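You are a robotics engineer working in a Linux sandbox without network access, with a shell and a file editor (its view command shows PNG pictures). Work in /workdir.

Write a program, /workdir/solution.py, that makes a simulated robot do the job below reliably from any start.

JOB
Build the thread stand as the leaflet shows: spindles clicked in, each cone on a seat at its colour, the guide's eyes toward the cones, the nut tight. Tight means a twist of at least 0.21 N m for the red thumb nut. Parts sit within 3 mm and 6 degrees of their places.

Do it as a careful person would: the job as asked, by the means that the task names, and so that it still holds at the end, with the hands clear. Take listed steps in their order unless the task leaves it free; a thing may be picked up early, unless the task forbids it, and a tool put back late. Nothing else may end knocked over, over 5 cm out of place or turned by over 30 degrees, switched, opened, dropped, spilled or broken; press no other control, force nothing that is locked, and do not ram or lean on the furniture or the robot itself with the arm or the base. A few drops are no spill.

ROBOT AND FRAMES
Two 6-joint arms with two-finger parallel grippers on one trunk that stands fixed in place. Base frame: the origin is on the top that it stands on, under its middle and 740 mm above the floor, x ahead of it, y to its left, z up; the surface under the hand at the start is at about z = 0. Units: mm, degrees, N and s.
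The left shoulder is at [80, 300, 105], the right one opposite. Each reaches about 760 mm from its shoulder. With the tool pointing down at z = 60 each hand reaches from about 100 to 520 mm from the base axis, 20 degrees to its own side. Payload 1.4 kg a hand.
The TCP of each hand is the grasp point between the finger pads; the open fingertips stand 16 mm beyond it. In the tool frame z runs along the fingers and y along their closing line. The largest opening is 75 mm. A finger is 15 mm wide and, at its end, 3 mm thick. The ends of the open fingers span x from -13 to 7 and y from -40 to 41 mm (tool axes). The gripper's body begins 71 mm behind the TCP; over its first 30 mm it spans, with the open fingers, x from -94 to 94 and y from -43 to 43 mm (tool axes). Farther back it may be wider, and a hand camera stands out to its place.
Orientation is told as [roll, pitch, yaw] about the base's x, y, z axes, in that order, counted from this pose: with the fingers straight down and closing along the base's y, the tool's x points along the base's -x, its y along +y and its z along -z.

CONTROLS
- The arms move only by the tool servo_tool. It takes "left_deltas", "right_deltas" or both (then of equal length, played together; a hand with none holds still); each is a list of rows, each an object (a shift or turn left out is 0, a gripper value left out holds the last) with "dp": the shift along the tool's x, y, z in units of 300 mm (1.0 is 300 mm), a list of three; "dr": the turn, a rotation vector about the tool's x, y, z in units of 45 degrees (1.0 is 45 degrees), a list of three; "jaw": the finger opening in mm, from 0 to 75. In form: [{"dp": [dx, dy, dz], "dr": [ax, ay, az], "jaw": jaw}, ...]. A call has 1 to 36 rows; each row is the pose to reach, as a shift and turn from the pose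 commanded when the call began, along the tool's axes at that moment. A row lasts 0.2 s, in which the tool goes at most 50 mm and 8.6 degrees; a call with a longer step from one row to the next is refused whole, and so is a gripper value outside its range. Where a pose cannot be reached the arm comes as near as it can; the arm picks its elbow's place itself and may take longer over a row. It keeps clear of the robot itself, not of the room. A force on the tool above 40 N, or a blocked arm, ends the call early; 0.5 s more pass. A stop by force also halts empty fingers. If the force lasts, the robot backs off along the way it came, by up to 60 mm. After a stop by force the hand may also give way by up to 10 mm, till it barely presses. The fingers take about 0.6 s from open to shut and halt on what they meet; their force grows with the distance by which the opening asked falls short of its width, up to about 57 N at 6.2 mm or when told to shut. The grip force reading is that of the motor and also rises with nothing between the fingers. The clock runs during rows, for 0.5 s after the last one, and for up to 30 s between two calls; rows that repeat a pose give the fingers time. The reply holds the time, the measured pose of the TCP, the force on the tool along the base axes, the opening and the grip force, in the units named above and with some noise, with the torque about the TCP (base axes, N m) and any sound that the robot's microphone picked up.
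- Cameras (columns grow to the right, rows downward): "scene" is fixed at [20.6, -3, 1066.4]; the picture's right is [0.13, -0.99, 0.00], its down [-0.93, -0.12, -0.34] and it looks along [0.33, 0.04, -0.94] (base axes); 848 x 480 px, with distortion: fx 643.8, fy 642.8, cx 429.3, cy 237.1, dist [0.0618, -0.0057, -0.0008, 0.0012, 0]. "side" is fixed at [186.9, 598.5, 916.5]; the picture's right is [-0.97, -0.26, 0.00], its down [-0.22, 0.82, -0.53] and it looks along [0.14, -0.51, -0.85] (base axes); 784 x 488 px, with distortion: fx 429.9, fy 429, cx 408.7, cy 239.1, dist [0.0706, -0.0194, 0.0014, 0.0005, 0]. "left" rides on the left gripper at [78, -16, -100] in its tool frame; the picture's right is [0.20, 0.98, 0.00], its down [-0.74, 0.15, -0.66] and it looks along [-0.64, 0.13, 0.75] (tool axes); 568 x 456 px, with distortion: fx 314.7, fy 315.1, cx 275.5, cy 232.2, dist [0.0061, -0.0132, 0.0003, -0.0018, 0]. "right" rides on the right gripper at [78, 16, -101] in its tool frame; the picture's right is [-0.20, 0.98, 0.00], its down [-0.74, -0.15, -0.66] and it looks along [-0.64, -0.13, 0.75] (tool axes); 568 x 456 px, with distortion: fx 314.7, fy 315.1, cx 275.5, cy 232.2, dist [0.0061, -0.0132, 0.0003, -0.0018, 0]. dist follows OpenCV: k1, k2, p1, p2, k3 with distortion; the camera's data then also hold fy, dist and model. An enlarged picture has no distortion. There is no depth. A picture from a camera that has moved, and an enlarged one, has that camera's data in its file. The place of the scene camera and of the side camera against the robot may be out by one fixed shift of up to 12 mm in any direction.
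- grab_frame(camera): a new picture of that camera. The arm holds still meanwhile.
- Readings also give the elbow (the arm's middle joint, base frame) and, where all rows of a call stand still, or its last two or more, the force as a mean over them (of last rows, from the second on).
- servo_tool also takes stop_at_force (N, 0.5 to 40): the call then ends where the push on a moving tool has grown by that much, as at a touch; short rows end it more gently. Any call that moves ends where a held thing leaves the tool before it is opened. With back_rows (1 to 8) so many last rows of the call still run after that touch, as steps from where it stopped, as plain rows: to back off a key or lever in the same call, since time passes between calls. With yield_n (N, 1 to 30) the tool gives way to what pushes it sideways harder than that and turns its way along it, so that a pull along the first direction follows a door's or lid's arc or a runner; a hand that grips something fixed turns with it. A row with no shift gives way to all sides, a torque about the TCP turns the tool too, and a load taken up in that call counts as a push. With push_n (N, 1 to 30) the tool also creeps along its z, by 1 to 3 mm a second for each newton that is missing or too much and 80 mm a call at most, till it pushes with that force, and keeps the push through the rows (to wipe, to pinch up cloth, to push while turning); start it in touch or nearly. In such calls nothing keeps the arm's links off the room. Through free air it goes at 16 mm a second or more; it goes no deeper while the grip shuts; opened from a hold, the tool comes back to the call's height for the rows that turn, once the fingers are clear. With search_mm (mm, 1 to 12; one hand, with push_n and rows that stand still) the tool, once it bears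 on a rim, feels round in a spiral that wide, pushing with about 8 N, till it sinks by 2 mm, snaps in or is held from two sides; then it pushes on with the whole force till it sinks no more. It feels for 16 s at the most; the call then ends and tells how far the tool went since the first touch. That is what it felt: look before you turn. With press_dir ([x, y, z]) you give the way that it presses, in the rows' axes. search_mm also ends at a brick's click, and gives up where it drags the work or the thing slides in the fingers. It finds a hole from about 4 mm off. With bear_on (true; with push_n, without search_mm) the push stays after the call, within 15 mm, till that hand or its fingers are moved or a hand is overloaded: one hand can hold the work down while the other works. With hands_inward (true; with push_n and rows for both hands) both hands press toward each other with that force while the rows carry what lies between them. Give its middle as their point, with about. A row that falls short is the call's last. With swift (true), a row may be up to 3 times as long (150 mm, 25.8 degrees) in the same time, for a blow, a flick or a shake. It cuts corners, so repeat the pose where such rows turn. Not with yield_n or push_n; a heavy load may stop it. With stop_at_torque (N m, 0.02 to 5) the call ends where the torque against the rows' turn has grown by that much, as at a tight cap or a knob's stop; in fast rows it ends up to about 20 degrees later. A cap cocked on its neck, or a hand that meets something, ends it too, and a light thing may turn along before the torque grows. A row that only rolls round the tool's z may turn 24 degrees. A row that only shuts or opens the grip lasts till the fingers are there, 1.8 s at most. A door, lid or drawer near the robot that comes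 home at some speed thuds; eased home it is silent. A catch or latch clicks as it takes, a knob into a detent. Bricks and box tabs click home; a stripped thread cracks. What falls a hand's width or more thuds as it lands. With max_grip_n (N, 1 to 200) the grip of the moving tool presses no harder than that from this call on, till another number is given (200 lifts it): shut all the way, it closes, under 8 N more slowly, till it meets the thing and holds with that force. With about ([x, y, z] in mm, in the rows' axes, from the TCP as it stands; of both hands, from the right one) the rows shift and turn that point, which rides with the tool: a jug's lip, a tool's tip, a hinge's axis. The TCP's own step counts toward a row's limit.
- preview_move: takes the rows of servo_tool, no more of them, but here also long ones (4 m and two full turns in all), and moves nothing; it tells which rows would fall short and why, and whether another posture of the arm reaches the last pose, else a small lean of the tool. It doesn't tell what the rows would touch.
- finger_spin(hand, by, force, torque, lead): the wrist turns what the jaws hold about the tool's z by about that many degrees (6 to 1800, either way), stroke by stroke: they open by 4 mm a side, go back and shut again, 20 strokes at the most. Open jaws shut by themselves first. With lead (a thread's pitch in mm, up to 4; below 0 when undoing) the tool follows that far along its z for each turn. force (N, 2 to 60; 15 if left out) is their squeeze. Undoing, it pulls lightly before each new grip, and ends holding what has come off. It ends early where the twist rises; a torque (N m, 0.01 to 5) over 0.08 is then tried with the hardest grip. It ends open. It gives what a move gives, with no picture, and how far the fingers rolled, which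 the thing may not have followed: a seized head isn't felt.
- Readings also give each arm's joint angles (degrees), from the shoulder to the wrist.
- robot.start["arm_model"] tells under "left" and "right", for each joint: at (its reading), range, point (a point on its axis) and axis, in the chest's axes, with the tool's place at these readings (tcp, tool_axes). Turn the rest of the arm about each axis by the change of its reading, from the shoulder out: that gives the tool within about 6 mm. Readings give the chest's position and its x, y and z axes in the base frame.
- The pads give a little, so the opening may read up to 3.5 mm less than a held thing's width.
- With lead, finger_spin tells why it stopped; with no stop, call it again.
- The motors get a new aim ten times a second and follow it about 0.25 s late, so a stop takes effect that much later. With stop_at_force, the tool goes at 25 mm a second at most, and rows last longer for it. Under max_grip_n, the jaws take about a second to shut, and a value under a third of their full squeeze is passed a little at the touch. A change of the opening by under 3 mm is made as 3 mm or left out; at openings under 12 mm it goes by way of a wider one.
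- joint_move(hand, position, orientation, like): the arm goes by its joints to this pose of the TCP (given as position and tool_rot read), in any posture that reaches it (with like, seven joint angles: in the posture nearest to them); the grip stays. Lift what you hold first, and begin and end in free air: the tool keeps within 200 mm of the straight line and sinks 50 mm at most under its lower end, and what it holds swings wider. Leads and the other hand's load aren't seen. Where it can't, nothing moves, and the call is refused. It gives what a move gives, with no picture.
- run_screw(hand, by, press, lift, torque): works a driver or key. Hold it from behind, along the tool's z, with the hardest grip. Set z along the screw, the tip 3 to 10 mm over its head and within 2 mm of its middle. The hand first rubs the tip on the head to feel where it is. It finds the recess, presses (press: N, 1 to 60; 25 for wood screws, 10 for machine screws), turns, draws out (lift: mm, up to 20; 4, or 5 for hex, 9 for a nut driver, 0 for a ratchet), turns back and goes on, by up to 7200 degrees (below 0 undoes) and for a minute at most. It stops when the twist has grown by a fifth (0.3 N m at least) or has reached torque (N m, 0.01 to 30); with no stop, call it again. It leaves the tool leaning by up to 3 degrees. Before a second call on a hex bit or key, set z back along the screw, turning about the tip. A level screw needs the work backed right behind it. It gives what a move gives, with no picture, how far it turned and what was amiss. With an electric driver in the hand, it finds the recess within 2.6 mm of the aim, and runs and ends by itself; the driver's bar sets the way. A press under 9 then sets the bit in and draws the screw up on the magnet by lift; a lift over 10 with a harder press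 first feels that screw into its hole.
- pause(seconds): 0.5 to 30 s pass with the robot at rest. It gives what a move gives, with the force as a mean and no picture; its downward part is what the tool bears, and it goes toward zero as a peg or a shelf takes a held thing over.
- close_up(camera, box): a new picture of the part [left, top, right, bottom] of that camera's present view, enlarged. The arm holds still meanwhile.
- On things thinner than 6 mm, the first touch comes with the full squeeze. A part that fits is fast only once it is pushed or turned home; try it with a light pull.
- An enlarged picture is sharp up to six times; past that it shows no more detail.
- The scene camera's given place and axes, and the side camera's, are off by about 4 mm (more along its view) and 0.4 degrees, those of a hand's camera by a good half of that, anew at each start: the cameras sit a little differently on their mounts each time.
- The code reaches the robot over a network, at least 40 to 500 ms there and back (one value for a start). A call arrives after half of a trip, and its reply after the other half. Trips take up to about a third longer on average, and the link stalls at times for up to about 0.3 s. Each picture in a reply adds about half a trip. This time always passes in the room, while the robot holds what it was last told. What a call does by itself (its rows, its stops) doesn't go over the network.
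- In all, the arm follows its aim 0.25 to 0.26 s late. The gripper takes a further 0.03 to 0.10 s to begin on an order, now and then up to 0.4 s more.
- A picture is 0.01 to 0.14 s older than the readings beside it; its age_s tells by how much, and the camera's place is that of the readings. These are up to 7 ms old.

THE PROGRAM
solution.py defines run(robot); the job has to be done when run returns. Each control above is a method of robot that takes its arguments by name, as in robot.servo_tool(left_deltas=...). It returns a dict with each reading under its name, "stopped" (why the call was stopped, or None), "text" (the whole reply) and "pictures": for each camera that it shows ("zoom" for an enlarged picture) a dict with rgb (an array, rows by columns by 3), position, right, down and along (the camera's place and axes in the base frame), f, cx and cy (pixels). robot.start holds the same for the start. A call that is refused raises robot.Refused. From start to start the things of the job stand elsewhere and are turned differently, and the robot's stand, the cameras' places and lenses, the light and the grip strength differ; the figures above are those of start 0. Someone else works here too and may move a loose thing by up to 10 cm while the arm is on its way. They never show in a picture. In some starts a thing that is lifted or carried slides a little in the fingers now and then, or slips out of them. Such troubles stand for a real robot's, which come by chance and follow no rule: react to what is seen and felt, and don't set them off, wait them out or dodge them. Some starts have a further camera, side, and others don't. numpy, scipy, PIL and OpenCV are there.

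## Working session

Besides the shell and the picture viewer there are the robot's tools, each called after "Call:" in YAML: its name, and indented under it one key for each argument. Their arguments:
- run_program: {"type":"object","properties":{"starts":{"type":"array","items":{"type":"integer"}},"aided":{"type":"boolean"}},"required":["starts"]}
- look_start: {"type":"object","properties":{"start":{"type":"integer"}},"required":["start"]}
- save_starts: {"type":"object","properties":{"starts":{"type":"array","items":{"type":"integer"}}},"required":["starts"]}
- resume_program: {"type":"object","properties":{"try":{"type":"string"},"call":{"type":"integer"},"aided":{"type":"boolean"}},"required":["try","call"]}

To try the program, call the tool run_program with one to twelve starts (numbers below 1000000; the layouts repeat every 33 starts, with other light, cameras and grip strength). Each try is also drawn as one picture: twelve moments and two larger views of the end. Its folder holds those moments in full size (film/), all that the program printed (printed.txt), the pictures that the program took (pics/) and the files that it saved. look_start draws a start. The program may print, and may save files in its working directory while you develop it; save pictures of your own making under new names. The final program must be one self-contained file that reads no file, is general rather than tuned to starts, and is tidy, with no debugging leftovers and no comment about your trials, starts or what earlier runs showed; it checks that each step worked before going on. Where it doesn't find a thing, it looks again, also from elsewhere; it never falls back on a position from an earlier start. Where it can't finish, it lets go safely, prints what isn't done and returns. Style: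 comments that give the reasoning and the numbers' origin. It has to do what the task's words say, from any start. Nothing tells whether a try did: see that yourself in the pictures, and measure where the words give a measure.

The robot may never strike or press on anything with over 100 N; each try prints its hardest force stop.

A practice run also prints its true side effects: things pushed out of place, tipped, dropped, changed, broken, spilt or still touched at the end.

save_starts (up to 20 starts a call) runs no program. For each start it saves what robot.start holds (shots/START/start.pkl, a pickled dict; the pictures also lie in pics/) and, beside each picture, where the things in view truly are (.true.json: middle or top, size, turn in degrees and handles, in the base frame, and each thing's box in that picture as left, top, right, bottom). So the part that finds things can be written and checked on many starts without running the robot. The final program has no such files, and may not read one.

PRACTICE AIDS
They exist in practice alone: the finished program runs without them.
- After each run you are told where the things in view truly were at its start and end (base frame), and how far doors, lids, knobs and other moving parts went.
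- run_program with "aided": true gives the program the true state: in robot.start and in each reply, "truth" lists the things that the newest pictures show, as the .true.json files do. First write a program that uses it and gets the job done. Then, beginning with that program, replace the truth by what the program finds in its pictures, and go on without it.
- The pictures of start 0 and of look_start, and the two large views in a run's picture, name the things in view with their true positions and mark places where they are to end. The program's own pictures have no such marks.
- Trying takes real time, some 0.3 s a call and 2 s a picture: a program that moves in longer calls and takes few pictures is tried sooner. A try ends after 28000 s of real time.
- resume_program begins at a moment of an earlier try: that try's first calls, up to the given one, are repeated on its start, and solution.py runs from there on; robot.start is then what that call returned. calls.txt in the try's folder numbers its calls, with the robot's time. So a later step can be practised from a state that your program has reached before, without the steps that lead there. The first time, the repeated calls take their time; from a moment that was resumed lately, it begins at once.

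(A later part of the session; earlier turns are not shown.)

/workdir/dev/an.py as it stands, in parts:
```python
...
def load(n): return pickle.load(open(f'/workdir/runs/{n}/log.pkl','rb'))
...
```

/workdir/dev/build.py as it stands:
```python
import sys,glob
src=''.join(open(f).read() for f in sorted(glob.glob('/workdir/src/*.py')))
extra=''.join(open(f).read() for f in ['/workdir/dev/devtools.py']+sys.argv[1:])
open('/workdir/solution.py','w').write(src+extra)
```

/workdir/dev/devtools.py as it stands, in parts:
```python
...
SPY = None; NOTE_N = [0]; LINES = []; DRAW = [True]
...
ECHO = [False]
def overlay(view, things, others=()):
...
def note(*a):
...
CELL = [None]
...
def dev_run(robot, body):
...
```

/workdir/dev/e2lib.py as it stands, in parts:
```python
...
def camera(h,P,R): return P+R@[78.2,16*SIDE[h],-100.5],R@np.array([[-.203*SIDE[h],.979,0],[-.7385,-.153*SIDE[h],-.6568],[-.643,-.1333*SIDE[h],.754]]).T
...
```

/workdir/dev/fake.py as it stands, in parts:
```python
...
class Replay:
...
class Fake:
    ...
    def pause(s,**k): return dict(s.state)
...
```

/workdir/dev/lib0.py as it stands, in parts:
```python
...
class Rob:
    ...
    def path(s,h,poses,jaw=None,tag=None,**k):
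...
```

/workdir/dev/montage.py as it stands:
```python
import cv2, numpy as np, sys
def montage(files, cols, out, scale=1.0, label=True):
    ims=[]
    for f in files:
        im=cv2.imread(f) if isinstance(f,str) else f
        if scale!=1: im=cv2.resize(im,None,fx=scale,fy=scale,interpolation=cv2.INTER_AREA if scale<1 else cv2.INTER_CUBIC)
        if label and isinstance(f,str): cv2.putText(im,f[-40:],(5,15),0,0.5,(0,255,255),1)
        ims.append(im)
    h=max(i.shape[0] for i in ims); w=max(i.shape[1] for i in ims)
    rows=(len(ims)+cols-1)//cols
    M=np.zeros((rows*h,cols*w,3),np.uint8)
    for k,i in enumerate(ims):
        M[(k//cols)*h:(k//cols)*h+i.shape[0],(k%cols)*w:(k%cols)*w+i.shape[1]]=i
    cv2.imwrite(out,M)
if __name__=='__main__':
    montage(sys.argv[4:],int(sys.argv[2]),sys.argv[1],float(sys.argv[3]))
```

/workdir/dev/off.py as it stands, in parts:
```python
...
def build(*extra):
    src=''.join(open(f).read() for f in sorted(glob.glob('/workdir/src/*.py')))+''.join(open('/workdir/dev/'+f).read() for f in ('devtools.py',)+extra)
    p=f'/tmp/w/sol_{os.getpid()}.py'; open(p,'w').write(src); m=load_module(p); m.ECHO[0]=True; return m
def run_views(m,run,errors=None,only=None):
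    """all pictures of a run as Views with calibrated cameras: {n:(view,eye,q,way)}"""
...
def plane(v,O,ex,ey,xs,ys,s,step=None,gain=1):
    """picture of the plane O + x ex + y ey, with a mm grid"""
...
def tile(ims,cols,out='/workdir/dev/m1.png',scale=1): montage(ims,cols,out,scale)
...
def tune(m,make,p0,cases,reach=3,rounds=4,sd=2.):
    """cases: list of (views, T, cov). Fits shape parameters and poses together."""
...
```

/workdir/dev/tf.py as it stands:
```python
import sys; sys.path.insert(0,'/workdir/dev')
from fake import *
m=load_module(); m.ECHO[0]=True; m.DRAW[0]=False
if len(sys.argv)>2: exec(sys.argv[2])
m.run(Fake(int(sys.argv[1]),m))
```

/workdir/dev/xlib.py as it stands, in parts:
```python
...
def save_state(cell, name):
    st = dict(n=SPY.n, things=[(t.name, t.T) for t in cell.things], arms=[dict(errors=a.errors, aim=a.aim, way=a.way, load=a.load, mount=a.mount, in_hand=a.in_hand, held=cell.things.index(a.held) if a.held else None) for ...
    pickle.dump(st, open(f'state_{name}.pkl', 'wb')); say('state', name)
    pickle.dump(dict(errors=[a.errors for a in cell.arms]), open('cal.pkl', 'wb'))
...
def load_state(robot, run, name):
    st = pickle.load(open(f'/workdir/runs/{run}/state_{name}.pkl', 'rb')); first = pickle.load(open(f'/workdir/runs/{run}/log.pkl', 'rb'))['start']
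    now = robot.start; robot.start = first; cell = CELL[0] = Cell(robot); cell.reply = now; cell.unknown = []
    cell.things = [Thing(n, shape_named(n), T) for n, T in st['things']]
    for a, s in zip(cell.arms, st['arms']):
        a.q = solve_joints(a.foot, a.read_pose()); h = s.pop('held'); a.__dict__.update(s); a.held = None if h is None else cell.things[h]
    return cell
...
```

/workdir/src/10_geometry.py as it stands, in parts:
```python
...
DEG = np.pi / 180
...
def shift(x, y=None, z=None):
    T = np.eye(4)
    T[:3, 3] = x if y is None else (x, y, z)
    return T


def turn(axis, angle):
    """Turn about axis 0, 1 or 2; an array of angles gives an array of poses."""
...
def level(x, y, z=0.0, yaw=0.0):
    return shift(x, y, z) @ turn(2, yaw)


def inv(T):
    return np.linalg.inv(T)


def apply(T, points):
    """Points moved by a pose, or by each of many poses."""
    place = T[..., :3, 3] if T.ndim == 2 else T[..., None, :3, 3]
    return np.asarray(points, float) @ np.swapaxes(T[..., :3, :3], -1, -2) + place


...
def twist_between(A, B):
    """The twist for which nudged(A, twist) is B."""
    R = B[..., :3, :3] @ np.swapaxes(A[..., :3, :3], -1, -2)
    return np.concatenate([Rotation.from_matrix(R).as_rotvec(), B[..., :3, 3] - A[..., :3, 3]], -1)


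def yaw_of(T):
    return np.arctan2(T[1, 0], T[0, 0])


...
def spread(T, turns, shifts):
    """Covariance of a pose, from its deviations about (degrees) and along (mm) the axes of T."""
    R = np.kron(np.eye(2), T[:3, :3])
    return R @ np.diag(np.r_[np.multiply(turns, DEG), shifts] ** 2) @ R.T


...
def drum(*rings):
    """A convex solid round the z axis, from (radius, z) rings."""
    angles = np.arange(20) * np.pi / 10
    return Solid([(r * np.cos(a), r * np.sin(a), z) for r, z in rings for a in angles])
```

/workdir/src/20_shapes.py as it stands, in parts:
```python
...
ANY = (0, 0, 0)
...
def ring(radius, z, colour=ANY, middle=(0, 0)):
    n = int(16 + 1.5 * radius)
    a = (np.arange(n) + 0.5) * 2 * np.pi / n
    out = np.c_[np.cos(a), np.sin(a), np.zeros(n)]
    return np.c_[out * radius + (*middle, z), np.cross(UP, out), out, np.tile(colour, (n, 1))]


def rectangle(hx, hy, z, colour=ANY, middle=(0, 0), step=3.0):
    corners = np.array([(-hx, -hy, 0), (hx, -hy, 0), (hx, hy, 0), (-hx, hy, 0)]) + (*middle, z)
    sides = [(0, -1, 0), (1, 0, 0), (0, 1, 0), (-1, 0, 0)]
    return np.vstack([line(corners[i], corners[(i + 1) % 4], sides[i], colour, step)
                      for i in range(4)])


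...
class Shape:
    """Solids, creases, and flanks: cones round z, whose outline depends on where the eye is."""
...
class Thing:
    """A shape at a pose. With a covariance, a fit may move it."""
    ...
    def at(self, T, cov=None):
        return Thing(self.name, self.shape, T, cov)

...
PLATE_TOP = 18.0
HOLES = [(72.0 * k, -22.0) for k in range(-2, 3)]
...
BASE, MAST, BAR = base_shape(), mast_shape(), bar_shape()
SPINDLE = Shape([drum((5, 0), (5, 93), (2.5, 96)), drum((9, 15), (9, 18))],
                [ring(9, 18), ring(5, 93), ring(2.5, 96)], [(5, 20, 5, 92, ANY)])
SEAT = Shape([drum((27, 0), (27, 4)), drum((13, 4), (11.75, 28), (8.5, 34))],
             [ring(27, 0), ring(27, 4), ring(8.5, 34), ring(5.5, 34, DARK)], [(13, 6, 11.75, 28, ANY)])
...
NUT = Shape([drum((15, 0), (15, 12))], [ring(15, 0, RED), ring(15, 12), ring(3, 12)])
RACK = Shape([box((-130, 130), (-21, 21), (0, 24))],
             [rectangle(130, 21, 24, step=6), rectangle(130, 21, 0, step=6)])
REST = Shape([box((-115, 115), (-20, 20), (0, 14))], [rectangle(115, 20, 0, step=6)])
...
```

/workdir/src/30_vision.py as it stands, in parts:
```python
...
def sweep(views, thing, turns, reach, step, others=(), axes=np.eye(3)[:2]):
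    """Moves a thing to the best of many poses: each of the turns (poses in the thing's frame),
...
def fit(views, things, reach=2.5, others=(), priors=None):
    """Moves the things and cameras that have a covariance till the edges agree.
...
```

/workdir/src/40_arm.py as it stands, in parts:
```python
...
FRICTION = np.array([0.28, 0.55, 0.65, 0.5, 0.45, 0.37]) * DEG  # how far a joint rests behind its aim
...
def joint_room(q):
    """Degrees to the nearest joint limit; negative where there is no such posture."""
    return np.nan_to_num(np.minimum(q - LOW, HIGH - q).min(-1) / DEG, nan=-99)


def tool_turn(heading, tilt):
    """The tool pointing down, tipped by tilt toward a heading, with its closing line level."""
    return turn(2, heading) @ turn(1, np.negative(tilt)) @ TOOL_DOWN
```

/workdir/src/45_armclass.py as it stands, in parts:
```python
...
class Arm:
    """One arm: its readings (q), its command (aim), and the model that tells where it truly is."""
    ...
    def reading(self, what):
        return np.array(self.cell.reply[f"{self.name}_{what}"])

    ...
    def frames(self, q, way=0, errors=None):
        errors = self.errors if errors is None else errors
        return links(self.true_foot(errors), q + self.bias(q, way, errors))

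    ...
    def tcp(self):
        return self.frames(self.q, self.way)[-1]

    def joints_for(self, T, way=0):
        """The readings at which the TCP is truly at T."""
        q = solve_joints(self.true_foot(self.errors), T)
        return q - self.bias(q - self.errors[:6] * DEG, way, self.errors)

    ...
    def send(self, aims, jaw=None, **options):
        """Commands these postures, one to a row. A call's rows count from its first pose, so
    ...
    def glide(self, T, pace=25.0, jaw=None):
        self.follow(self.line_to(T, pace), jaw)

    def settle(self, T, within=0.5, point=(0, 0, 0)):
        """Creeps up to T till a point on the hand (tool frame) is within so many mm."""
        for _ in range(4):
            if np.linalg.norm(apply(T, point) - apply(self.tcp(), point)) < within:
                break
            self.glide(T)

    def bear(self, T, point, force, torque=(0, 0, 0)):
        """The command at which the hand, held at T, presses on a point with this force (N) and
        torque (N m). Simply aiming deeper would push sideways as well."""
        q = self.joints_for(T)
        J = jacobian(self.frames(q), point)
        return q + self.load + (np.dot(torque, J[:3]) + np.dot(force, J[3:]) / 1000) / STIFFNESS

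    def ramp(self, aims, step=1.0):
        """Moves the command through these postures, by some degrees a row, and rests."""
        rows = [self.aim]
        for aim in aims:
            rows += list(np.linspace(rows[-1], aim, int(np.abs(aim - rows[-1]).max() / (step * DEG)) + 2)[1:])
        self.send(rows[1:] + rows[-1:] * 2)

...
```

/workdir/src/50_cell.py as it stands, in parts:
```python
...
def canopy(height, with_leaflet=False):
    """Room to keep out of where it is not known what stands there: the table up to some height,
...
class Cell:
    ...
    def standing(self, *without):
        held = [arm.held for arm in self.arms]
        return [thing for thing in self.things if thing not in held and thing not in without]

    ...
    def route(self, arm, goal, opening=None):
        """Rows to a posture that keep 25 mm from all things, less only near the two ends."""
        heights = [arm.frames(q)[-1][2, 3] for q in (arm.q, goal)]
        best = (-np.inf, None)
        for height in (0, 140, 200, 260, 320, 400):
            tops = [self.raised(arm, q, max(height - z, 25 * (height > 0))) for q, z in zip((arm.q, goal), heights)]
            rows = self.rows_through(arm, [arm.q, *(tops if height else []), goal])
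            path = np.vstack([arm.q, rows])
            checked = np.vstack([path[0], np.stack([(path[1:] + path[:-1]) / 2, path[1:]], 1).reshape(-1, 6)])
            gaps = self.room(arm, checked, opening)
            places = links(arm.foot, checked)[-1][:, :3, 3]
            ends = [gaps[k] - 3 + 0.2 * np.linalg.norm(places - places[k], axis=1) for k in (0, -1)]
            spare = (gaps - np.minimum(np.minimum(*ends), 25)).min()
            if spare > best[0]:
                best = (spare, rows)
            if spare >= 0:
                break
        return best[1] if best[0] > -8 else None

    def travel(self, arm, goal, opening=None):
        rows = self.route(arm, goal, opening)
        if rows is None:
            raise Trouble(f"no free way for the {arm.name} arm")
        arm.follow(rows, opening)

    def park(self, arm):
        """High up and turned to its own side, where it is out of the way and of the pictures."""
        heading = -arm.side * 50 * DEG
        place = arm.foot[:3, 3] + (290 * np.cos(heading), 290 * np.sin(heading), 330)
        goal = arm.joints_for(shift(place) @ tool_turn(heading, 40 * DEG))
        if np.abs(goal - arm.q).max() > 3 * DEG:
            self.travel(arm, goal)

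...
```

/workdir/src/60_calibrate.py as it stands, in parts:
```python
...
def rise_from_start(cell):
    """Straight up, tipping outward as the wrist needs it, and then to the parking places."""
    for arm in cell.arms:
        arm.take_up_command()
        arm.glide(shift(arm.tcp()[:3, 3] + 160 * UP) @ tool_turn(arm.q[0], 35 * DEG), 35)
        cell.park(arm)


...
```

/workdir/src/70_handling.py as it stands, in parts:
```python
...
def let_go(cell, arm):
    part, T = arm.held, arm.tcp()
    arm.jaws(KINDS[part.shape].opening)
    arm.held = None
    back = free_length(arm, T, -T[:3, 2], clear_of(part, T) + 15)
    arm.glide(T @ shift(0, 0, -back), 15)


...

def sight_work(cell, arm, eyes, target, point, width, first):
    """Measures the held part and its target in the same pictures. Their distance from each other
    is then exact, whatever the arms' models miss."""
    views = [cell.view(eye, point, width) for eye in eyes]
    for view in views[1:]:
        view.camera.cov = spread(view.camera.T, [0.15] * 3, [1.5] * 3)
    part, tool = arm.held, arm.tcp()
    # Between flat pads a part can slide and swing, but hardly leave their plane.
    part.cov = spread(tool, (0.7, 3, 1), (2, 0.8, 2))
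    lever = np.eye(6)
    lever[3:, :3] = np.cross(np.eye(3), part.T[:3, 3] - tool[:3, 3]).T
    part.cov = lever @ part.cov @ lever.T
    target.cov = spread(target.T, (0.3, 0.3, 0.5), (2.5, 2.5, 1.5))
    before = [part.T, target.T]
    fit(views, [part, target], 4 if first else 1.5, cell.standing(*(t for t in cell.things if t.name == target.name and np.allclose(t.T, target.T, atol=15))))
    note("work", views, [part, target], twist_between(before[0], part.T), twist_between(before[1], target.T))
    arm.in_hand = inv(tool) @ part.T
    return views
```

View /workdir/dev/m1.png

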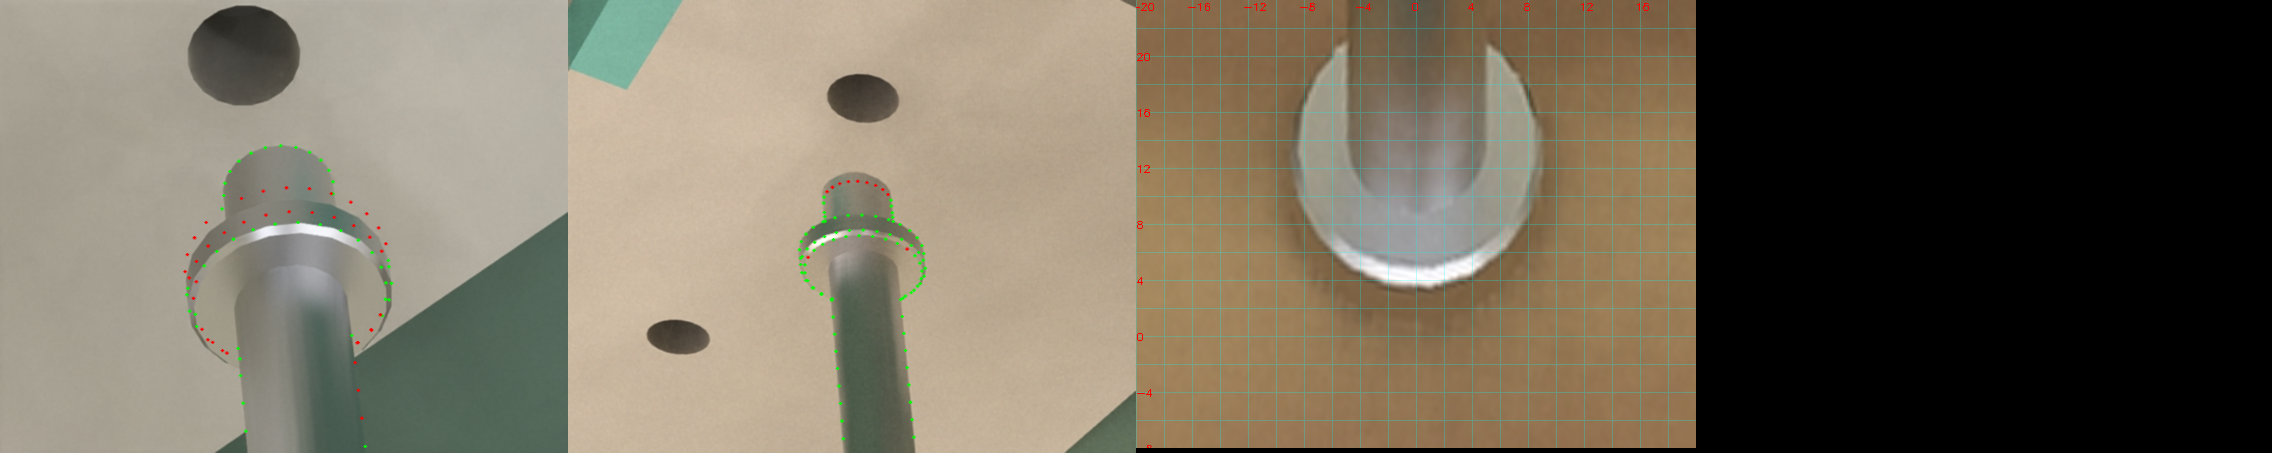

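```bash
cd /workdir; cat > /tmp/w/a.py <<'E'
import sys; sys.path.insert(0,'/workdir/dev')
from off import *
m=build(); c,V=run_views(m,'010_start0',only=range(60,90)); D=m.DEG; A=m.ANY
def make(zp,rc,c0,c1,c2,r2,ch,rt,rp):
    r=4.95
    return m.Shape([m.drum((rp,zp),(r,96-ch),(rt,96)),m.drum((rc,c0),(rc,c1),(r2,c2))],[m.ring(rp,zp),m.ring(rc,c0),m.ring(rc,c1),m.ring(r2,c2),m.ring(r,96-ch),m.ring(rt,96)],[(r,c2+2,r,92,A),(rp,zp+1,rp,c0-1,A)])
T=m.level(332.7,144.6,35.5); T2=m.level(487.3,-205.2,9.4); cov=m.spread(T,(1,1,.01),(1.5,1.5,1.5))
p,Ts=tune(m,make,[0,8.97,10.5,13.3,14,8.4,2.5,2.5,4.9],[([V[80],V[83]],m.shift(0,0,.6)@T,cov),([V[82],V[84]],T,cov),([V[66],V[68]],T2,m.spread(T2,(.3,.3,.01),(3,3,1)))],1.2,7)
print([T[:3,3] for T in Ts]); S=make(*p)
ims=[m.overlay(V[n],[m.Thing('s',S,Ts[k])]) for k,n in((0,80),(1,82))]
tile(ims,2,scale=1)
E
python3 /tmp/w/a.py
```

```text
params [ 1.    8.91 11.32 13.85 14.44  8.42  2.51  2.47  4.99] +- [0.22 0.02 0.19 0.18 0.18 0.02 0.04 0.03 0.02]
[array([332.65, 144.24,  36.22]), array([331.42, 146.08,  36.63]), array([ 486.9 , -205.2 ,    9.42])]
```

View /workdir/dev/m1.png

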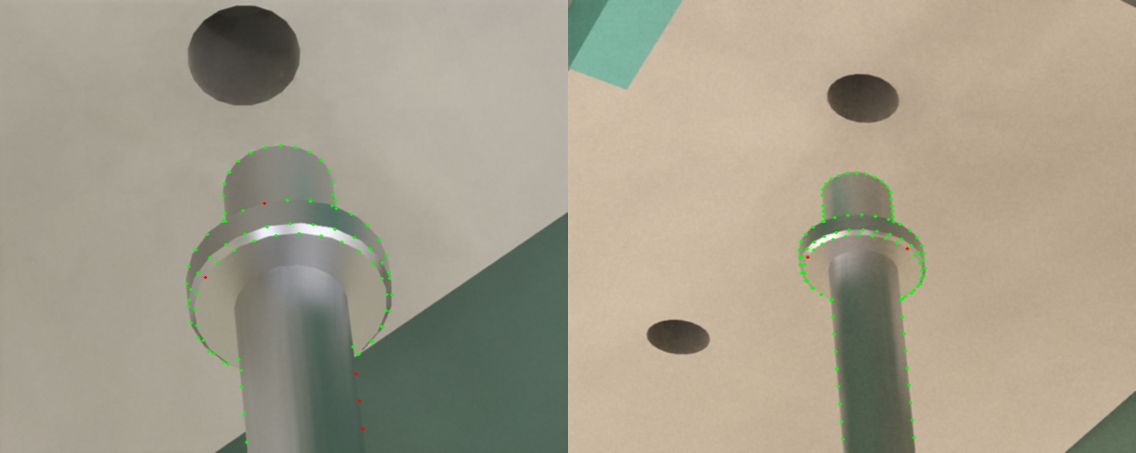

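```bash
cd /workdir; python3 - <<'E'
s=open('src/20_shapes.py').read()
old=s[s.index('SPINDLE = Shape'):s.index('SEAT = Shape')]
new='''PIN = 11.5
SPINDLE = Shape([drum((5, 1.2), (5, 93.5), (2.5, 96)), drum((8.9, PIN), (8.9, 14), (8.4, 14.6))],
                [ring(5, 1.2), ring(8.9, PIN), ring(8.4, 14.6), ring(5, 93.5), ring(2.5, 96)],
                [(4.95, 16, 4.95, 92, ANY), (4.95, 2, 4.95, 11, ANY)])
'''
s=s.replace(old,new).replace("(-21, 21), (0, 24))],\n             [rectangle(130, 21, 24","(-21, 21), (0, 20.5))],\n             [rectangle(130, 21, 20.5")
open('src/20_shapes.py','w').write(s)
s=open('src/70_handling.py').read()
s=s[:s.index('def sight_work')]+'''def loose_in_hand(part, tool):
    """Between flat pads a part can slide and swing, but hardly leave their plane."""
    lever = np.eye(6)
    lever[3:, :3] = np.cross(np.eye(3), part.T[:3, 3] - tool[:3, 3]).T
    return lever @ spread(tool, (0.7, 2, 1), (2, 0.8, 2)) @ lever.T


def sight_work(cell, eyes, target, point, width, search):
    """Measures the held part and its target in the same pictures. Their distance from each other
    is then exact, whatever the arms' models miss. Returns the target as the first eye has it."""
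    arm, others = eyes[0], cell.standing(target)
    part, tool, seen = arm.held, arm.tcp(), target.at(target.T)
    views = [cell.view(eye, point, width) for eye in eyes]
    sweep(views[:1], seen, [np.eye(4)], 5, 0.7, [part, *others])
    for view in views[1:]:
        there = seen.at(seen.T)
        sweep([view], there, [np.eye(4)], 5, 0.7, [part, *others], view.camera.T[:3, :2].T)
        view.camera.T = seen.T @ inv(there.T) @ view.camera.T
        view.camera.cov = spread(view.camera.T, [0.15] * 3, [1.5] * 3)
    seen.cov = spread(seen.T, (0.3, 0.3, 0.5), (2.5, 2.5, 1.5))
    fit(views, [seen], 1.5, [part, *others], {seen: target.T})
    swings = inv(arm.in_hand) @ turn(1, np.arange(-search, search + 0.1, 0.75) * DEG) @ arm.in_hand
    before = part.T
    sweep(views, part, swings, search, 0.7, [seen, *others], tool[:3, [0, 2]].T)
    part.cov = loose_in_hand(part, tool)
    fit(views, [part, seen], 1.2, others, {seen: target.T, part: before})
    note("work", views, [part, seen], twist_between(before, part.T), twist_between(target.T, seen.T))
    arm.in_hand = inv(tool) @ part.T
    return seen
'''
open('src/70_handling.py','w').write(s)
E
cat > dev/x4.py <<'E'
def body(robot):
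    cell = load_state(robot, '010_start0', 'hover'); arm = cell.arms[1]; base = cell.things[0]; part = arm.held; eyes = [arm, cell.arms[0]]
    seat = shift(*HOLES[0], PLATE_TOP - PIN) @ turn(2, yaw_of(inv(base.T) @ part.T))
    point = apply(base.T @ seat, (0, 0, 25)); seen = base
    for k in range(5):
        if k:
            T = shift(0, 0, PIN + 3) @ seen.T @ seat @ inv(arm.in_hand)
            arm.glide(T, 10); arm.settle(T, 0.3, arm.in_hand[:3, 3]); note('settled', twist_between(T @ arm.in_hand, part.T))
        seen = sight_work(cell, eyes, base, point, 100, 4.5 if k == 0 else 1.5)
        off = twist_between(shift(0, 0, PIN + 3) @ seen.T @ seat, part.T); note('off', off)
        if k and np.hypot(*off[3:5]) < 0.4: break
    goal = seen.T @ seat; T = goal @ inv(arm.in_hand)
    arm.glide(shift(0, 0, 6) @ T, 3); note('down', twist_between(goal, part.T), arm.reading('contact_force'))
    for F in (3, 6, 10, 14, 18, 22, 26, 30):
        arm.ramp([arm.bear(T, goal[:3, 3], (0, 0, -F))]); note(F, twist_between(goal, part.T), arm.reading('mean force'), arm.reading('wrist_torque'))
    arm.ramp([arm.bear(T, goal[:3, 3], (0, 0, -1))]); note(twist_between(goal, part.T), arm.reading('mean force'))
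    seen = sight_work(cell, eyes, base, point, 100, 3); note('off', twist_between(seen.T @ seat, part.T))
    arm.ramp([arm.bear(T, goal[:3, 3], (0, 0, 4))]); note('pull', twist_between(goal, part.T), arm.reading('mean force'))
    arm.ramp([arm.bear(T, goal[:3, 3], (0, 0, -1))])
    let_go(cell, arm); cell.view(cell.arms[0], point, 60)
    cell.park(cell.arms[0]); save_state(cell, 'one')
def run(robot): dev_run(robot, body)
E
python3 dev/build.py dev/xlib.py dev/x4.py
```

```text
(no output)
```

Call:
resume_program:
  try: "010_start0"
  call: 78
  aided: true

```text
start 0: the program ran to its end; ended at 261 s after 49 calls; force stops 0; side effects: none; picture: runs/011_start0/film.png
truly, at the start (base frame, mm): thread stand base middle [357.0, 2.0, 20.0], turned -89.0 degrees; grey cone seat middle [178.0, -227.0, 17.0], turned 94.0 degrees; teal thread cone middle [331.0, 472.0, 50.0], turned -114.0 degrees; grey cone seat middle [260.0, -235.0, 17.0], turned -137.0 degrees; pink thread cone middle [358.0, 299.0, 50.0], turned -67.0 degrees; grey cone seat middle [232.0, -405.0, 17.0], turned 169.0 degrees; yellow thread cone middle [191.0, 31.0, 50.0], turned 11.0 degrees; grey cone seat middle [435.0, -250.0, 17.0], turned 90.0 degrees; purple thread cone middle [332.0, 385.0, 50.0], turned 79.0 degrees; grey cone seat middle [328.0, -360.0, 17.0], turned 111.0 degrees; black thread cone middle [240.0, 336.0, 50.0], turned -149.0 degrees; square mast middle [485.0, -415.0, 104.0], turned -90.0 degrees; thread guide bar middle [487.0, 250.0, 20.0], turned -90.0 degrees; steel spindle middle [485.0, -205.0, 57.0], turned 90.0 degrees; steel spindle middle [485.0, -247.0, 57.0], turned 90.0 degrees; steel spindle middle [485.0, -289.0, 57.0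], turned 90.0 degrees
truly, at the end (base frame, mm): thread stand base middle [357.0, 2.0, 20.0], turned -89.0 degrees; grey cone seat middle [178.0, -227.0, 17.0], turned 94.0 degrees; teal thread cone middle [331.0, 472.0, 50.0], turned -114.0 degrees; grey cone seat middle [260.0, -235.0, 17.0], turned -137.0 degrees; pink thread cone middle [358.0, 299.0, 50.0], turned -67.0 degrees; grey cone seat middle [232.0, -405.0, 17.0], turned 169.0 degrees; yellow thread cone middle [191.0, 31.0, 50.0], turned 11.0 degrees; grey cone seat middle [435.0, -250.0, 17.0], turned 90.0 degrees; purple thread cone middle [332.0, 385.0, 50.0], turned 79.0 degrees; grey cone seat middle [328.0, -360.0, 17.0], turned 111.0 degrees; black thread cone middle [240.0, 336.0, 50.0], turned -149.0 degrees; square mast middle [485.0, -415.0, 104.0], turned -90.0 degrees; thread guide bar middle [487.0, 250.0, 20.0], turned -90.0 degrees; steel spindle middle [332.0, 145.0, 55.0], turned 151.0 degrees; steel spindle middle [485.0, -247.0, 57.0], turned 90.0 degrees; steel spindle middle [485.0, -289.0, 57.0], turned 90.0 degrees
calls 49 clock 261 real 72 cpu 4
```

```bash
cd /workdir; R=$(ls -d runs/* | tail -1); echo $R; cut -c1-250 $R/notes.txt
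```

```text
runs/011_start0
[2] work <spindle [332.8 144.7  35.4] lean 0.5 yaw 61.5 sup 0.96/164> <base [360.3   1.3   0.1] lean 0.1 yaw -88.8 sup 1.00/161> rot[ 0.15 -0.36  0.08] mm[0.94 0.75 3.22] rot[ 0.07 -0.06 -0.12] mm[ 0.5  -0.75  0.07] ov_001.jpg
[2] off rot[-0.49  0.28  0.21] mm[-2.43 -0.09 14.19]
[7] settled rot[-0.2  -0.05  0.12] mm[-0.06 -1.1   1.88]
[9] work <spindle [335.2 143.7  23.1] lean 0.2 yaw 61.4 sup 0.91/157> <base [359.7   1.8  -0.8] lean 0.1 yaw -88.8 sup 1.00/147> rot[ 0.06 -0.06  0.01] mm[ 0.05  0.04 -0.04] rot[ 0.05 -0.01 -0.09] mm[-0.02 -0.22 -0.84] ov_002.jpg
[9] off rot[-0.12 -0.17  0.1 ] mm[ 0.58 -1.58  2.76]
[14] settled rot[-0.21  0.54 -0.12] mm[-2.93 -1.37 -2.47]
[16] work <spindle [331.7 143.8  17.9] lean 0.6 yaw 61.2 sup 0.92/157> <base [359.6   1.6  -0.9] lean 0.1 yaw -88.7 sup 0.98/139> rot[-0.05 -0.01  0.01] mm[-0.05 -0.09  0.11] rot[ 0.07  0.01 -0.05] mm[-0.17 -0.4  -0.89] ov_003.jpg
[16] off rot[-0.28  0.52 -0.14] mm[-2.73 -1.26 -2.37]
[21] settled rot[ 0.   -0.25  0.1 ] mm[0.35 0.14 2.06]
[23] work <spindle [334.9 145.5  22. ] lean 0.2 yaw 61.4 sup 0.92/157> <base [359.7   2.5  -0.6] lean 0.1 yaw -88.7 sup 1.00/145> rot[-0.    0.09 -0.03] mm[ 0.15  0.27 -0.35] rot[ 0.07 -0.05 -0.06] mm[-0.05  0.45 -0.56] ov_004.jpg
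[23] off rot[ 0.   -0.1   0.07] mm[ 0.37 -0.44  1.43]
[28] settled rot[-0.29  0.05 -0.22] mm[-0.1  -1.41 -1.93]
[30] work <spindle [334.4 144.4  18.8] lean 0.3 yaw 61.2 sup 0.92/157> <base [359.8   2.   -0.6] lean 0.0 yaw -88.8 sup 0.99/145> rot[-0.04 -0.05  0.02] mm[-0.06 -0.1   0.11] rot[ 0.03 -0.03 -0.08] mm[-0.    0.01 -0.62] ov_005.jpg
[30] off rot[-0.29 -0.02 -0.17] mm[-0.27 -1.09 -1.69]
[31] down rot[-0.21 -0.02  0.14] mm[-0.3 -0.5  6.3] [1.6 3.8 1.6]
[32] 3 rot[-0.22 -0.07  0.13] mm[ 0.37 -0.17  0.47] [0.52 0.78 4.44] [-0.07  0.07  0.  ]
[33] 6 rot[-0.16 -0.15  0.12] mm[ 0.32 -0.66 -0.33] [0.03 0.03 7.64] [-0.06  0.04  0.03]
[34] 10 rot[-0.17 -0.16  0.16] mm[ 0.17 -0.9  -1.13] [ 1.7   2.49 11.84] [-0.14  0.06  0.02]
[35] 14 rot[-0.24 -0.1   0.11] mm[ 0.06 -1.18 -2.1 ] [-0.87 -1.55 14.4 ] [-0.12  0.05  0.01]
[36]    | heard: snap
[36] 18 rot[-0.48  0.03  0.11] mm[-0.43 -2.07 -3.51] [-1.5  -3.06 17.48] [-0.02  0.15 -0.03]
[37] 22 rot[-0.58  0.08  0.18] mm[-1.02 -2.45 -4.35] [-2.63 -5.16 20.93] [0.06 0.08 0.03]
[38] 26 rot[-1.25  0.49  0.11] mm[ -2.53  -4.51 -10.85] [-2.79 -4.96 23.95] [-0.05  0.05  0.03]
[39] 30 rot[-1.47  0.51  0.06] mm[ -3.03  -5.4  -12.56] [-2.69 -4.41 27.77] [-0.09  0.07  0.03]
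[40] rot[ 0.26 -0.19  0.04] mm[-1.09  0.91 -0.55] [-0.55 -1.74  0.21]
[42] work <spindle [333.2 145.8   4.7] lean 0.1 yaw 61.4 sup 0.87/117> <base [358.7   2.4  -1.1] lean 0.1 yaw -88.6 sup 0.90/133> rot[-0.33  0.11  0.02] mm[-0.35 -0.66 -0.7 ] rot[ 0.1  -0.01  0.03] mm[-1.05  0.36 -1.06] ov_006.jpg
[42] off rot[-0.14 -0.1  -0.05] mm[-0.11 -0.03 -1.  ]
[43] pull rot[ 0.04 -0.13  0.14] mm[-1.16  0.91 -0.2 ] [-3.65 -5.44 -7.4 ]
[49] state one
```

```bash
cd /workdir; cat > /tmp/w/a.py <<'E'
import sys; sys.path.insert(0,'/workdir/dev')
from off import *
m=build('xlib.py','x4.py'); m.ECHO[0]=False; m.DRAW[0]=False; D=m.DEG
f=m.Arm.follow
def follow(s,postures,jaw=None):
    q0=s.q; l0=s.aim-s.q; ld=s.load; f(s,postures,jaw)
    if m.SPY.n<22: print(m.SPY.n,len(postures),'want',(postures[-1]-q0)/D,'miss',(s.q-postures[-1])/D,'lag',(s.aim-s.q)/D,'load',s.load/D)
m.Arm.follow=follow
os.chdir('/tmp/w')
try: m.run(Replay('011_start0'))
except End as e: print(e)
E
python3 /tmp/w/a.py | cut -c1-220
```

```text
3 4 want [-0.53 -1.19  5.42 -4.85 -0.02  0.02] miss [ 0.    0.89 -0.66  0.5  -0.13 -0.14] lag [-0.33 -1.48  1.36 -1.46 -0.06 -0.15] load [-0.07 -0.04  0.38 -0.71  0.12  0.15]
4 2 want [-0.   -0.89  0.66 -0.5   0.26  0.16] miss [-0.09  0.54  0.56 -0.7  -0.14  0.3 ] lag [-0.24 -1.13  0.47 -0.51  0.71  0.23] load [-0.07 -0.31  0.1  -0.36  0.12  0.01]
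5 2 want [ 0.26 -0.54 -0.57  0.74  0.15 -0.33] miss [ 0.09  0.11 -0.25  0.19  0.26 -0.14] lag [ 0.12 -0.97 -0.3  -0.05  0.31 -0.22] load [-0.11 -0.36  0.22 -0.46 -0.01  0.08]
6 2 want [ 0.06 -0.11  0.26 -0.23 -0.41  0.18] miss [-0.01 -0.19  0.91 -0.61 -0.03  0.3 ] lag [ 0.18 -0.72 -0.03 -0.35 -0.43  0.14] load [-0.11 -0.36 -0.23 -0.15  0.01 -0.07]
7 2 want [ 0.01  0.22 -0.91  0.65  0.07 -0.34] miss [-0.   -0.   -0.48  0.62  0.16 -0.19] lag [ 0.17  0.19 -0.4  -0.27  0.3  -0.26] load [-0.11 -0.36  0.01 -0.46  0.01  0.02]
10 2 want [ 0.07  0.21  0.31 -0.56 -0.2   0.29] miss [-0.01 -0.2   0.34 -0.17 -0.04  0.02] lag [ 0.18  0.39  0.32 -0.79 -0.4   0.37] load [-0.11 -0.36 -0.16 -0.38  0.01  0.01]
11 2 want [ 0.01  0.2  -0.35  0.21  0.03 -0.03] miss [ 0.   -0.23  0.34 -0.09  0.03  0.13] lag [ 0.16  0.42 -1.15  0.21 -0.46  0.27] load [-0.11 -0.36 -0.16 -0.38  0.01  0.01]
12 2 want [-0.01  0.23 -0.34  0.08 -0.02 -0.15] miss [-0.   -0.18 -0.02  0.14 -0.14  0.06] lag [ 0.18  0.36 -0.79 -0.02 -0.3  -0.42] load [-0.11 -0.36 -0.15 -0.38  0.01  0.01]
13 2 want [-0.01  0.18  0.02 -0.17  0.23 -0.05] miss [ 0.06 -0.13 -0.19 -0.04  0.23 -0.33] lag [ 0.13  0.32 -0.62 -0.84  0.23 -0.04] load [-0.11 -0.36 -0.15 -0.38 -0.11  0.17]
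14 2 want [-0.12  0.13  0.19  0.06 -0.35  0.36] miss [-0.19 -0.12  0.62 -0.06 -0.22  0.31] lag [-0.2   0.31 -0.12  0.18 -0.34  0.23] load [-0.01 -0.36 -0.46 -0.38  0.    0.02]
17 2 want [-0.07 -0.03 -0.35 -0.15  0.3  -0.36] miss [-0.07  0.21 -0.73  0.03  0.07 -0.25] lag [-0.22  0.13 -0.38 -0.91  0.38 -0.1 ] load [-0.01 -0.36 -0.09 -0.38 -0.03  0.14]
18 2 want [ 0.22 -0.23  0.74 -0.03 -0.12  0.29] miss [ 0.05  0.03  0.47 -0.36 -0.16  0.18] lag [ 0.21 -0.94  0.09 -0.52 -0.33  0.33] load [-0.01 -0.36 -0.33 -0.2  -0.03  0.05]
19 2 want [ 0.12 -0.02 -0.47  0.4   0.13 -0.22] miss [-0.1   0.06 -0.05  0.19  0.05 -0.2 ] lag [ 0.32 -0.98 -0.93  0.12  0.36 -0.12] load [-0.01 -0.36 -0.3  -0.29 -0.03  0.15]
20 2 want [ 0.1  -0.06  0.05 -0.23 -0.03  0.24] miss [-0.06 -0.26  0.43 -0.54  0.04  0.25] lag [ 0.28 -0.65 -0.08 -0.25  0.35  0.27] load [-0.01 -0.23 -0.52 -0.02 -0.03  0.02]
21 2 want [ 0.06  0.28 -0.43  0.58 -0.04 -0.29] miss [ 0.07 -0.08 -0.31  0.25  0.24 -0.13] lag [ 0.2   0.4  -0.85  0.23  0.16 -0.22] load [-0.01 -0.23 -0.36 -0.15 -0.03  0.09]
calls 49 clock 261 real 4 cpu 4
```

```bash
cd /workdir; cat > dev/x5.py <<'E'
def body(robot):
    cell = CELL[0] = Cell(robot); rise_from_start(cell); cell.unknown = []
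    arm = cell.arms[1]; data = []
    def rec(tag): data.append((tag, arm.q, arm.aim))
    T = shift(335, 145, 150) @ tool_turn(58 * DEG, 25 * DEG); cell.things = [Thing('c', canopy(105).shape, np.eye(4))]
    cell.travel(arm, arm.joints_for(T)); rec('arrive'); q0 = arm.aim; s = np.array([1, -1, 1, -1, 1, 1]) * DEG
    robot.pause(seconds=2); arm.send([q0]); rec('wait')
    for k in list(range(1, 17)) + list(range(15, -13, -1)): arm.send([q0 + s * 0.15 * k]); rec('stair')
    rng = np.random.default_rng(0)
    for rows in (1, 3, 8):
        for k in range(12):
            goal = arm.q + s * (-1) ** k * (0.6 + rng.uniform(0.2, 1.5, 6))
            arm.send(list(np.linspace(arm.aim, goal, rows + 1)[1:])); rec(f'step{rows}')
    for k in range(12):
        goal = q0 + s * rng.uniform(-1, 1, 6)
        arm.send([goal + FRICTION * (-1) ** i * a for i, a in enumerate(np.linspace(2.5, 0, 14))]); rec('dither')
    pickle.dump(data, open('k.pkl', 'wb'))
def run(robot): dev_run(robot, body)
E
python3 dev/build.py dev/x5.py
```

```text
(no output)
```

Call:
run_program:
  starts: [0]
  aided: true

```text
start 0: the program ran to its end; ended at 14 s after 6 calls; force stops 0; side effects: none; picture: runs/012_start0/film.png
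truly, at the start (base frame, mm): thread stand base middle [357.0, 2.0, 20.0], turned -89.0 degrees; grey cone seat middle [178.0, -227.0, 17.0], turned 94.0 degrees; teal thread cone middle [331.0, 472.0, 50.0], turned -114.0 degrees; grey cone seat middle [260.0, -235.0, 17.0], turned -137.0 degrees; pink thread cone middle [358.0, 299.0, 50.0], turned -67.0 degrees; grey cone seat middle [232.0, -405.0, 17.0], turned 169.0 degrees; yellow thread cone middle [191.0, 31.0, 50.0], turned 11.0 degrees; grey cone seat middle [435.0, -250.0, 17.0], turned 90.0 degrees; purple thread cone middle [332.0, 385.0, 50.0], turned 79.0 degrees; grey cone seat middle [328.0, -360.0, 17.0], turned 111.0 degrees; black thread cone middle [240.0, 336.0, 50.0], turned -149.0 degrees; square mast middle [485.0, -415.0, 104.0], turned -90.0 degrees; thread guide bar middle [487.0, 250.0, 20.0], turned -90.0 degrees; steel spindle middle [485.0, -205.0, 57.0], turned 90.0 degrees; steel spindle middle [485.0, -247.0, 57.0], turned 90.0 degrees; steel spindle middle [485.0, -289.0, 57.0], turned 90.0 degrees
truly, at the end (base frame, mm): thread stand base middle [357.0, 2.0, 20.0], turned -89.0 degrees; grey cone seat middle [178.0, -227.0, 17.0], turned 94.0 degrees; teal thread cone middle [331.0, 472.0, 50.0], turned -114.0 degrees; grey cone seat middle [260.0, -235.0, 17.0], turned -137.0 degrees; pink thread cone middle [358.0, 299.0, 50.0], turned -67.0 degrees; grey cone seat middle [232.0, -405.0, 17.0], turned 169.0 degrees; yellow thread cone middle [191.0, 31.0, 50.0], turned 11.0 degrees; grey cone seat middle [435.0, -250.0, 17.0], turned 90.0 degrees; purple thread cone middle [332.0, 385.0, 50.0], turned 79.0 degrees; grey cone seat middle [328.0, -360.0, 17.0], turned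 111.0 degrees; black thread cone middle [240.0, 336.0, 50.0], turned -149.0 degrees; square mast middle [485.0, -415.0, 104.0], turned -90.0 degrees; thread guide bar middle [487.0, 250.0, 20.0], turned -90.0 degrees; steel spindle middle [485.0, -205.0, 57.0], turned 90.0 degrees; steel spindle middle [485.0, -247.0, 57.0], turned 90.0 degrees; steel spindle middle [485.0, -289.0, 57.0], turned 90.0 degrees
  r = _umath_linalg.det(a, signature=signature)
e 861, in rows_through
    steps = twist_between(poses[:-1], poses[1:])
  File "solution.py", line 73, in twist_between
    return np.concatenate([Rotation.from_matrix(R).as_rotvec(), B[..., :3, 3] - A[..., :3, 3]], -1)
                           ~~~~~~~~~~~~~~~~~~~~^^^
  File "scipy/spatial/transform/_rotation.pyx", line 1159, in scipy.spatial.transform._rotation.Rotation.from_matrix
    u, s, vh = gufunc(a, signature=signature)
               ~~~~~~^^^^^^^^^^^^^^^^^^^^^^^^
    raise LinAlgError("SVD did not converge")
numpy.linalg.LinAlgError: SVD did not converge

calls 6 clock 14 real 8 cpu 0
```

```bash
cd /workdir; R=$(ls -d runs/* | tail -1); python3 - <<E
import pickle,numpy as np
np.set_printoptions(precision=2,suppress=True,linewidth=250)
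d=pickle.load(open('$R/k.pkl','rb')); q0=d[0][1]
for tag in('arrive','wait'): print(tag,[np.degrees(a-q) for t,q,a in d if t==tag])
print('stair q'); print(np.degrees([q-q0 for t,q,a in d if t=='stair']).T[1:4])
print('stair lag'); print(np.degrees([a-q for t,q,a in d if t=='stair']).T.round(1))
for tag in('step1','step3','step8','dither'):
    L=np.degrees([a-q for t,q,a in d if t==tag]); print(tag,'half',(L[0::2].mean(0)-L[1::2].mean(0))/2,'mid',L.mean(0),'sd',np.sqrt((L[0::2].var(0)+L[1::2].var(0))/2))
E
```

```text
Traceback (most recent call last):
  File "<stdin>", line 3, in <module>
FileNotFoundError: [Errno 2] No such file or directory: 'runs/012_start0/k.pkl'
```

```bash
cd /workdir; sed -i 's/T = shift(335, 145, 150) @ tool_turn(58 \* DEG, 25 \* DEG); cell.things = .*$/T = shift(335, 105, 110) @ tool_turn(56 * DEG, 20 * DEG); cell.things = [Thing("c", Shape([box((130, 900), (-900, -50), (0, 205)), box((130, 300), (-900, 900), (0, 100))]), np.eye(4))]/' dev/x5.py
python3 - <<'E'
s=open('/workdir/src/50_cell.py').read()
s=s.replace('''        heights = [arm.frames(q)''','''        if joint_room(goal) < 0:
            return None
        heights = [arm.frames(q)''')
open('/workdir/src/50_cell.py','w').write(s)
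E
python3 dev/build.py dev/x5.py; cd /tmp/w; python3 /workdir/dev/tf.py 0 | tail -3
```

```text
calls 102 clock 136 real 0 cpu 0
```

Call:
run_program:
  starts: [0]
  aided: true

```text
start 0: the program ran to its end; ended at 127 s after 91 calls; force stops 0; side effects: none; picture: runs/013_start0/film.png
truly, at the start (base frame, mm): thread stand base middle [357.0, 2.0, 20.0], turned -89.0 degrees; grey cone seat middle [178.0, -227.0, 17.0], turned 94.0 degrees; teal thread cone middle [331.0, 472.0, 50.0], turned -114.0 degrees; grey cone seat middle [260.0, -235.0, 17.0], turned -137.0 degrees; pink thread cone middle [358.0, 299.0, 50.0], turned -67.0 degrees; grey cone seat middle [232.0, -405.0, 17.0], turned 169.0 degrees; yellow thread cone middle [191.0, 31.0, 50.0], turned 11.0 degrees; grey cone seat middle [435.0, -250.0, 17.0], turned 90.0 degrees; purple thread cone middle [332.0, 385.0, 50.0], turned 79.0 degrees; grey cone seat middle [328.0, -360.0, 17.0], turned 111.0 degrees; black thread cone middle [240.0, 336.0, 50.0], turned -149.0 degrees; square mast middle [485.0, -415.0, 104.0], turned -90.0 degrees; thread guide bar middle [487.0, 250.0, 20.0], turned -90.0 degrees; steel spindle middle [485.0, -205.0, 57.0], turned 90.0 degrees; steel spindle middle [485.0, -247.0, 57.0], turned 90.0 degrees; steel spindle middle [485.0, -289.0, 57.0], turned 90.0 degrees
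truly, at the end (base frame, mm): thread stand base middle [357.0, 2.0, 20.0], turned -89.0 degrees; grey cone seat middle [178.0, -227.0, 17.0], turned 94.0 degrees; teal thread cone middle [331.0, 472.0, 50.0], turned -114.0 degrees; grey cone seat middle [260.0, -235.0, 17.0], turned -137.0 degrees; pink thread cone middle [358.0, 299.0, 50.0], turned -67.0 degrees; grey cone seat middle [232.0, -405.0, 17.0], turned 169.0 degrees; yellow thread cone middle [191.0, 31.0, 50.0], turned 11.0 degrees; grey cone seat middle [435.0, -250.0, 17.0], turned 90.0 degrees; purple thread cone middle [332.0, 385.0, 50.0], turned 79.0 degrees; grey cone seat middle [328.0, -360.0, 17.0], turned 111.0 degrees; black thread cone middle [240.0, 336.0, 50.0], turned -149.0 degrees; square mast middle [485.0, -415.0, 104.0], turned -90.0 degrees; thread guide bar middle [487.0, 250.0, 20.0], turned -90.0 degrees; steel spindle middle [485.0, -205.0, 57.0], turned 90.0 degrees; steel spindle middle [485.0, -247.0, 57.0], turned 90.0 degrees; steel spindle middle [485.0, -289.0, 57.0], turned 90.0 degrees
~~~~~^^
Refused: row 1 steps farther than a row can; nothing moved

During handling of the above exception, another exception occurred:

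Traceback (most recent call last):
  File "solution.py", line 1271, in dev_run
    try: body(SPY)
         ~~~~^^^^^
  File "solution.py", line 1294, in body
    arm.send([goal + FRICTION * (-1) ** i * a for i, a in enumerate(np.linspace(2.5, 0, 14))]); rec('dither')
    ~~~~~~~~^^^^^^^^^^^^^^^^^^^^^^^^^^^^^^^^^^^^^^^^^^^^^^^^^^^^^^^^^^^^^^^^^^^^^^^^^^^^^^^^^^
  File "solution.py", line 678, in send
    reply = self.cell.call("servo_tool", **{self.name + "_deltas": rows}, **options)
  File "solution.py", line 796, in call
    raise Trouble(f"{name} was refused: {refusal}")
<run_path>.Trouble: servo_tool was refused: row 1 steps farther than a row can; nothing moved

calls 90 clock 127 real 80 cpu 0
```

```bash
cd /workdir; R=$(ls -d runs/* | tail -1); python3 - <<E
import pickle,numpy as np
np.set_printoptions(precision=2,suppress=True,linewidth=350)
d=pickle.load(open('$R/k.pkl','rb')); q0=d[0][1]
for tag in('arrive','wait'): print(tag,[np.degrees(a-q) for t,q,a in d if t==tag])
print('stair lag*100'); 
for r in np.degrees([a-q for t,q,a in d if t=='stair']).T: print(' '.join(str(int(round(v*100))) for v in r))
for tag in('step1','step3','step8','dither'):
    L=np.degrees([a-q for t,q,a in d if t==tag]); print(tag,'half',(L[0::2].mean(0)-L[1::2].mean(0))/2,'mid',L.mean(0),'sd',np.sqrt((L[0::2].var(0)+L[1::2].var(0))/2))
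E
```

```text
Traceback (most recent call last):
  File "<stdin>", line 3, in <module>
FileNotFoundError: [Errno 2] No such file or directory: 'runs/013_start0/k.pkl'
```

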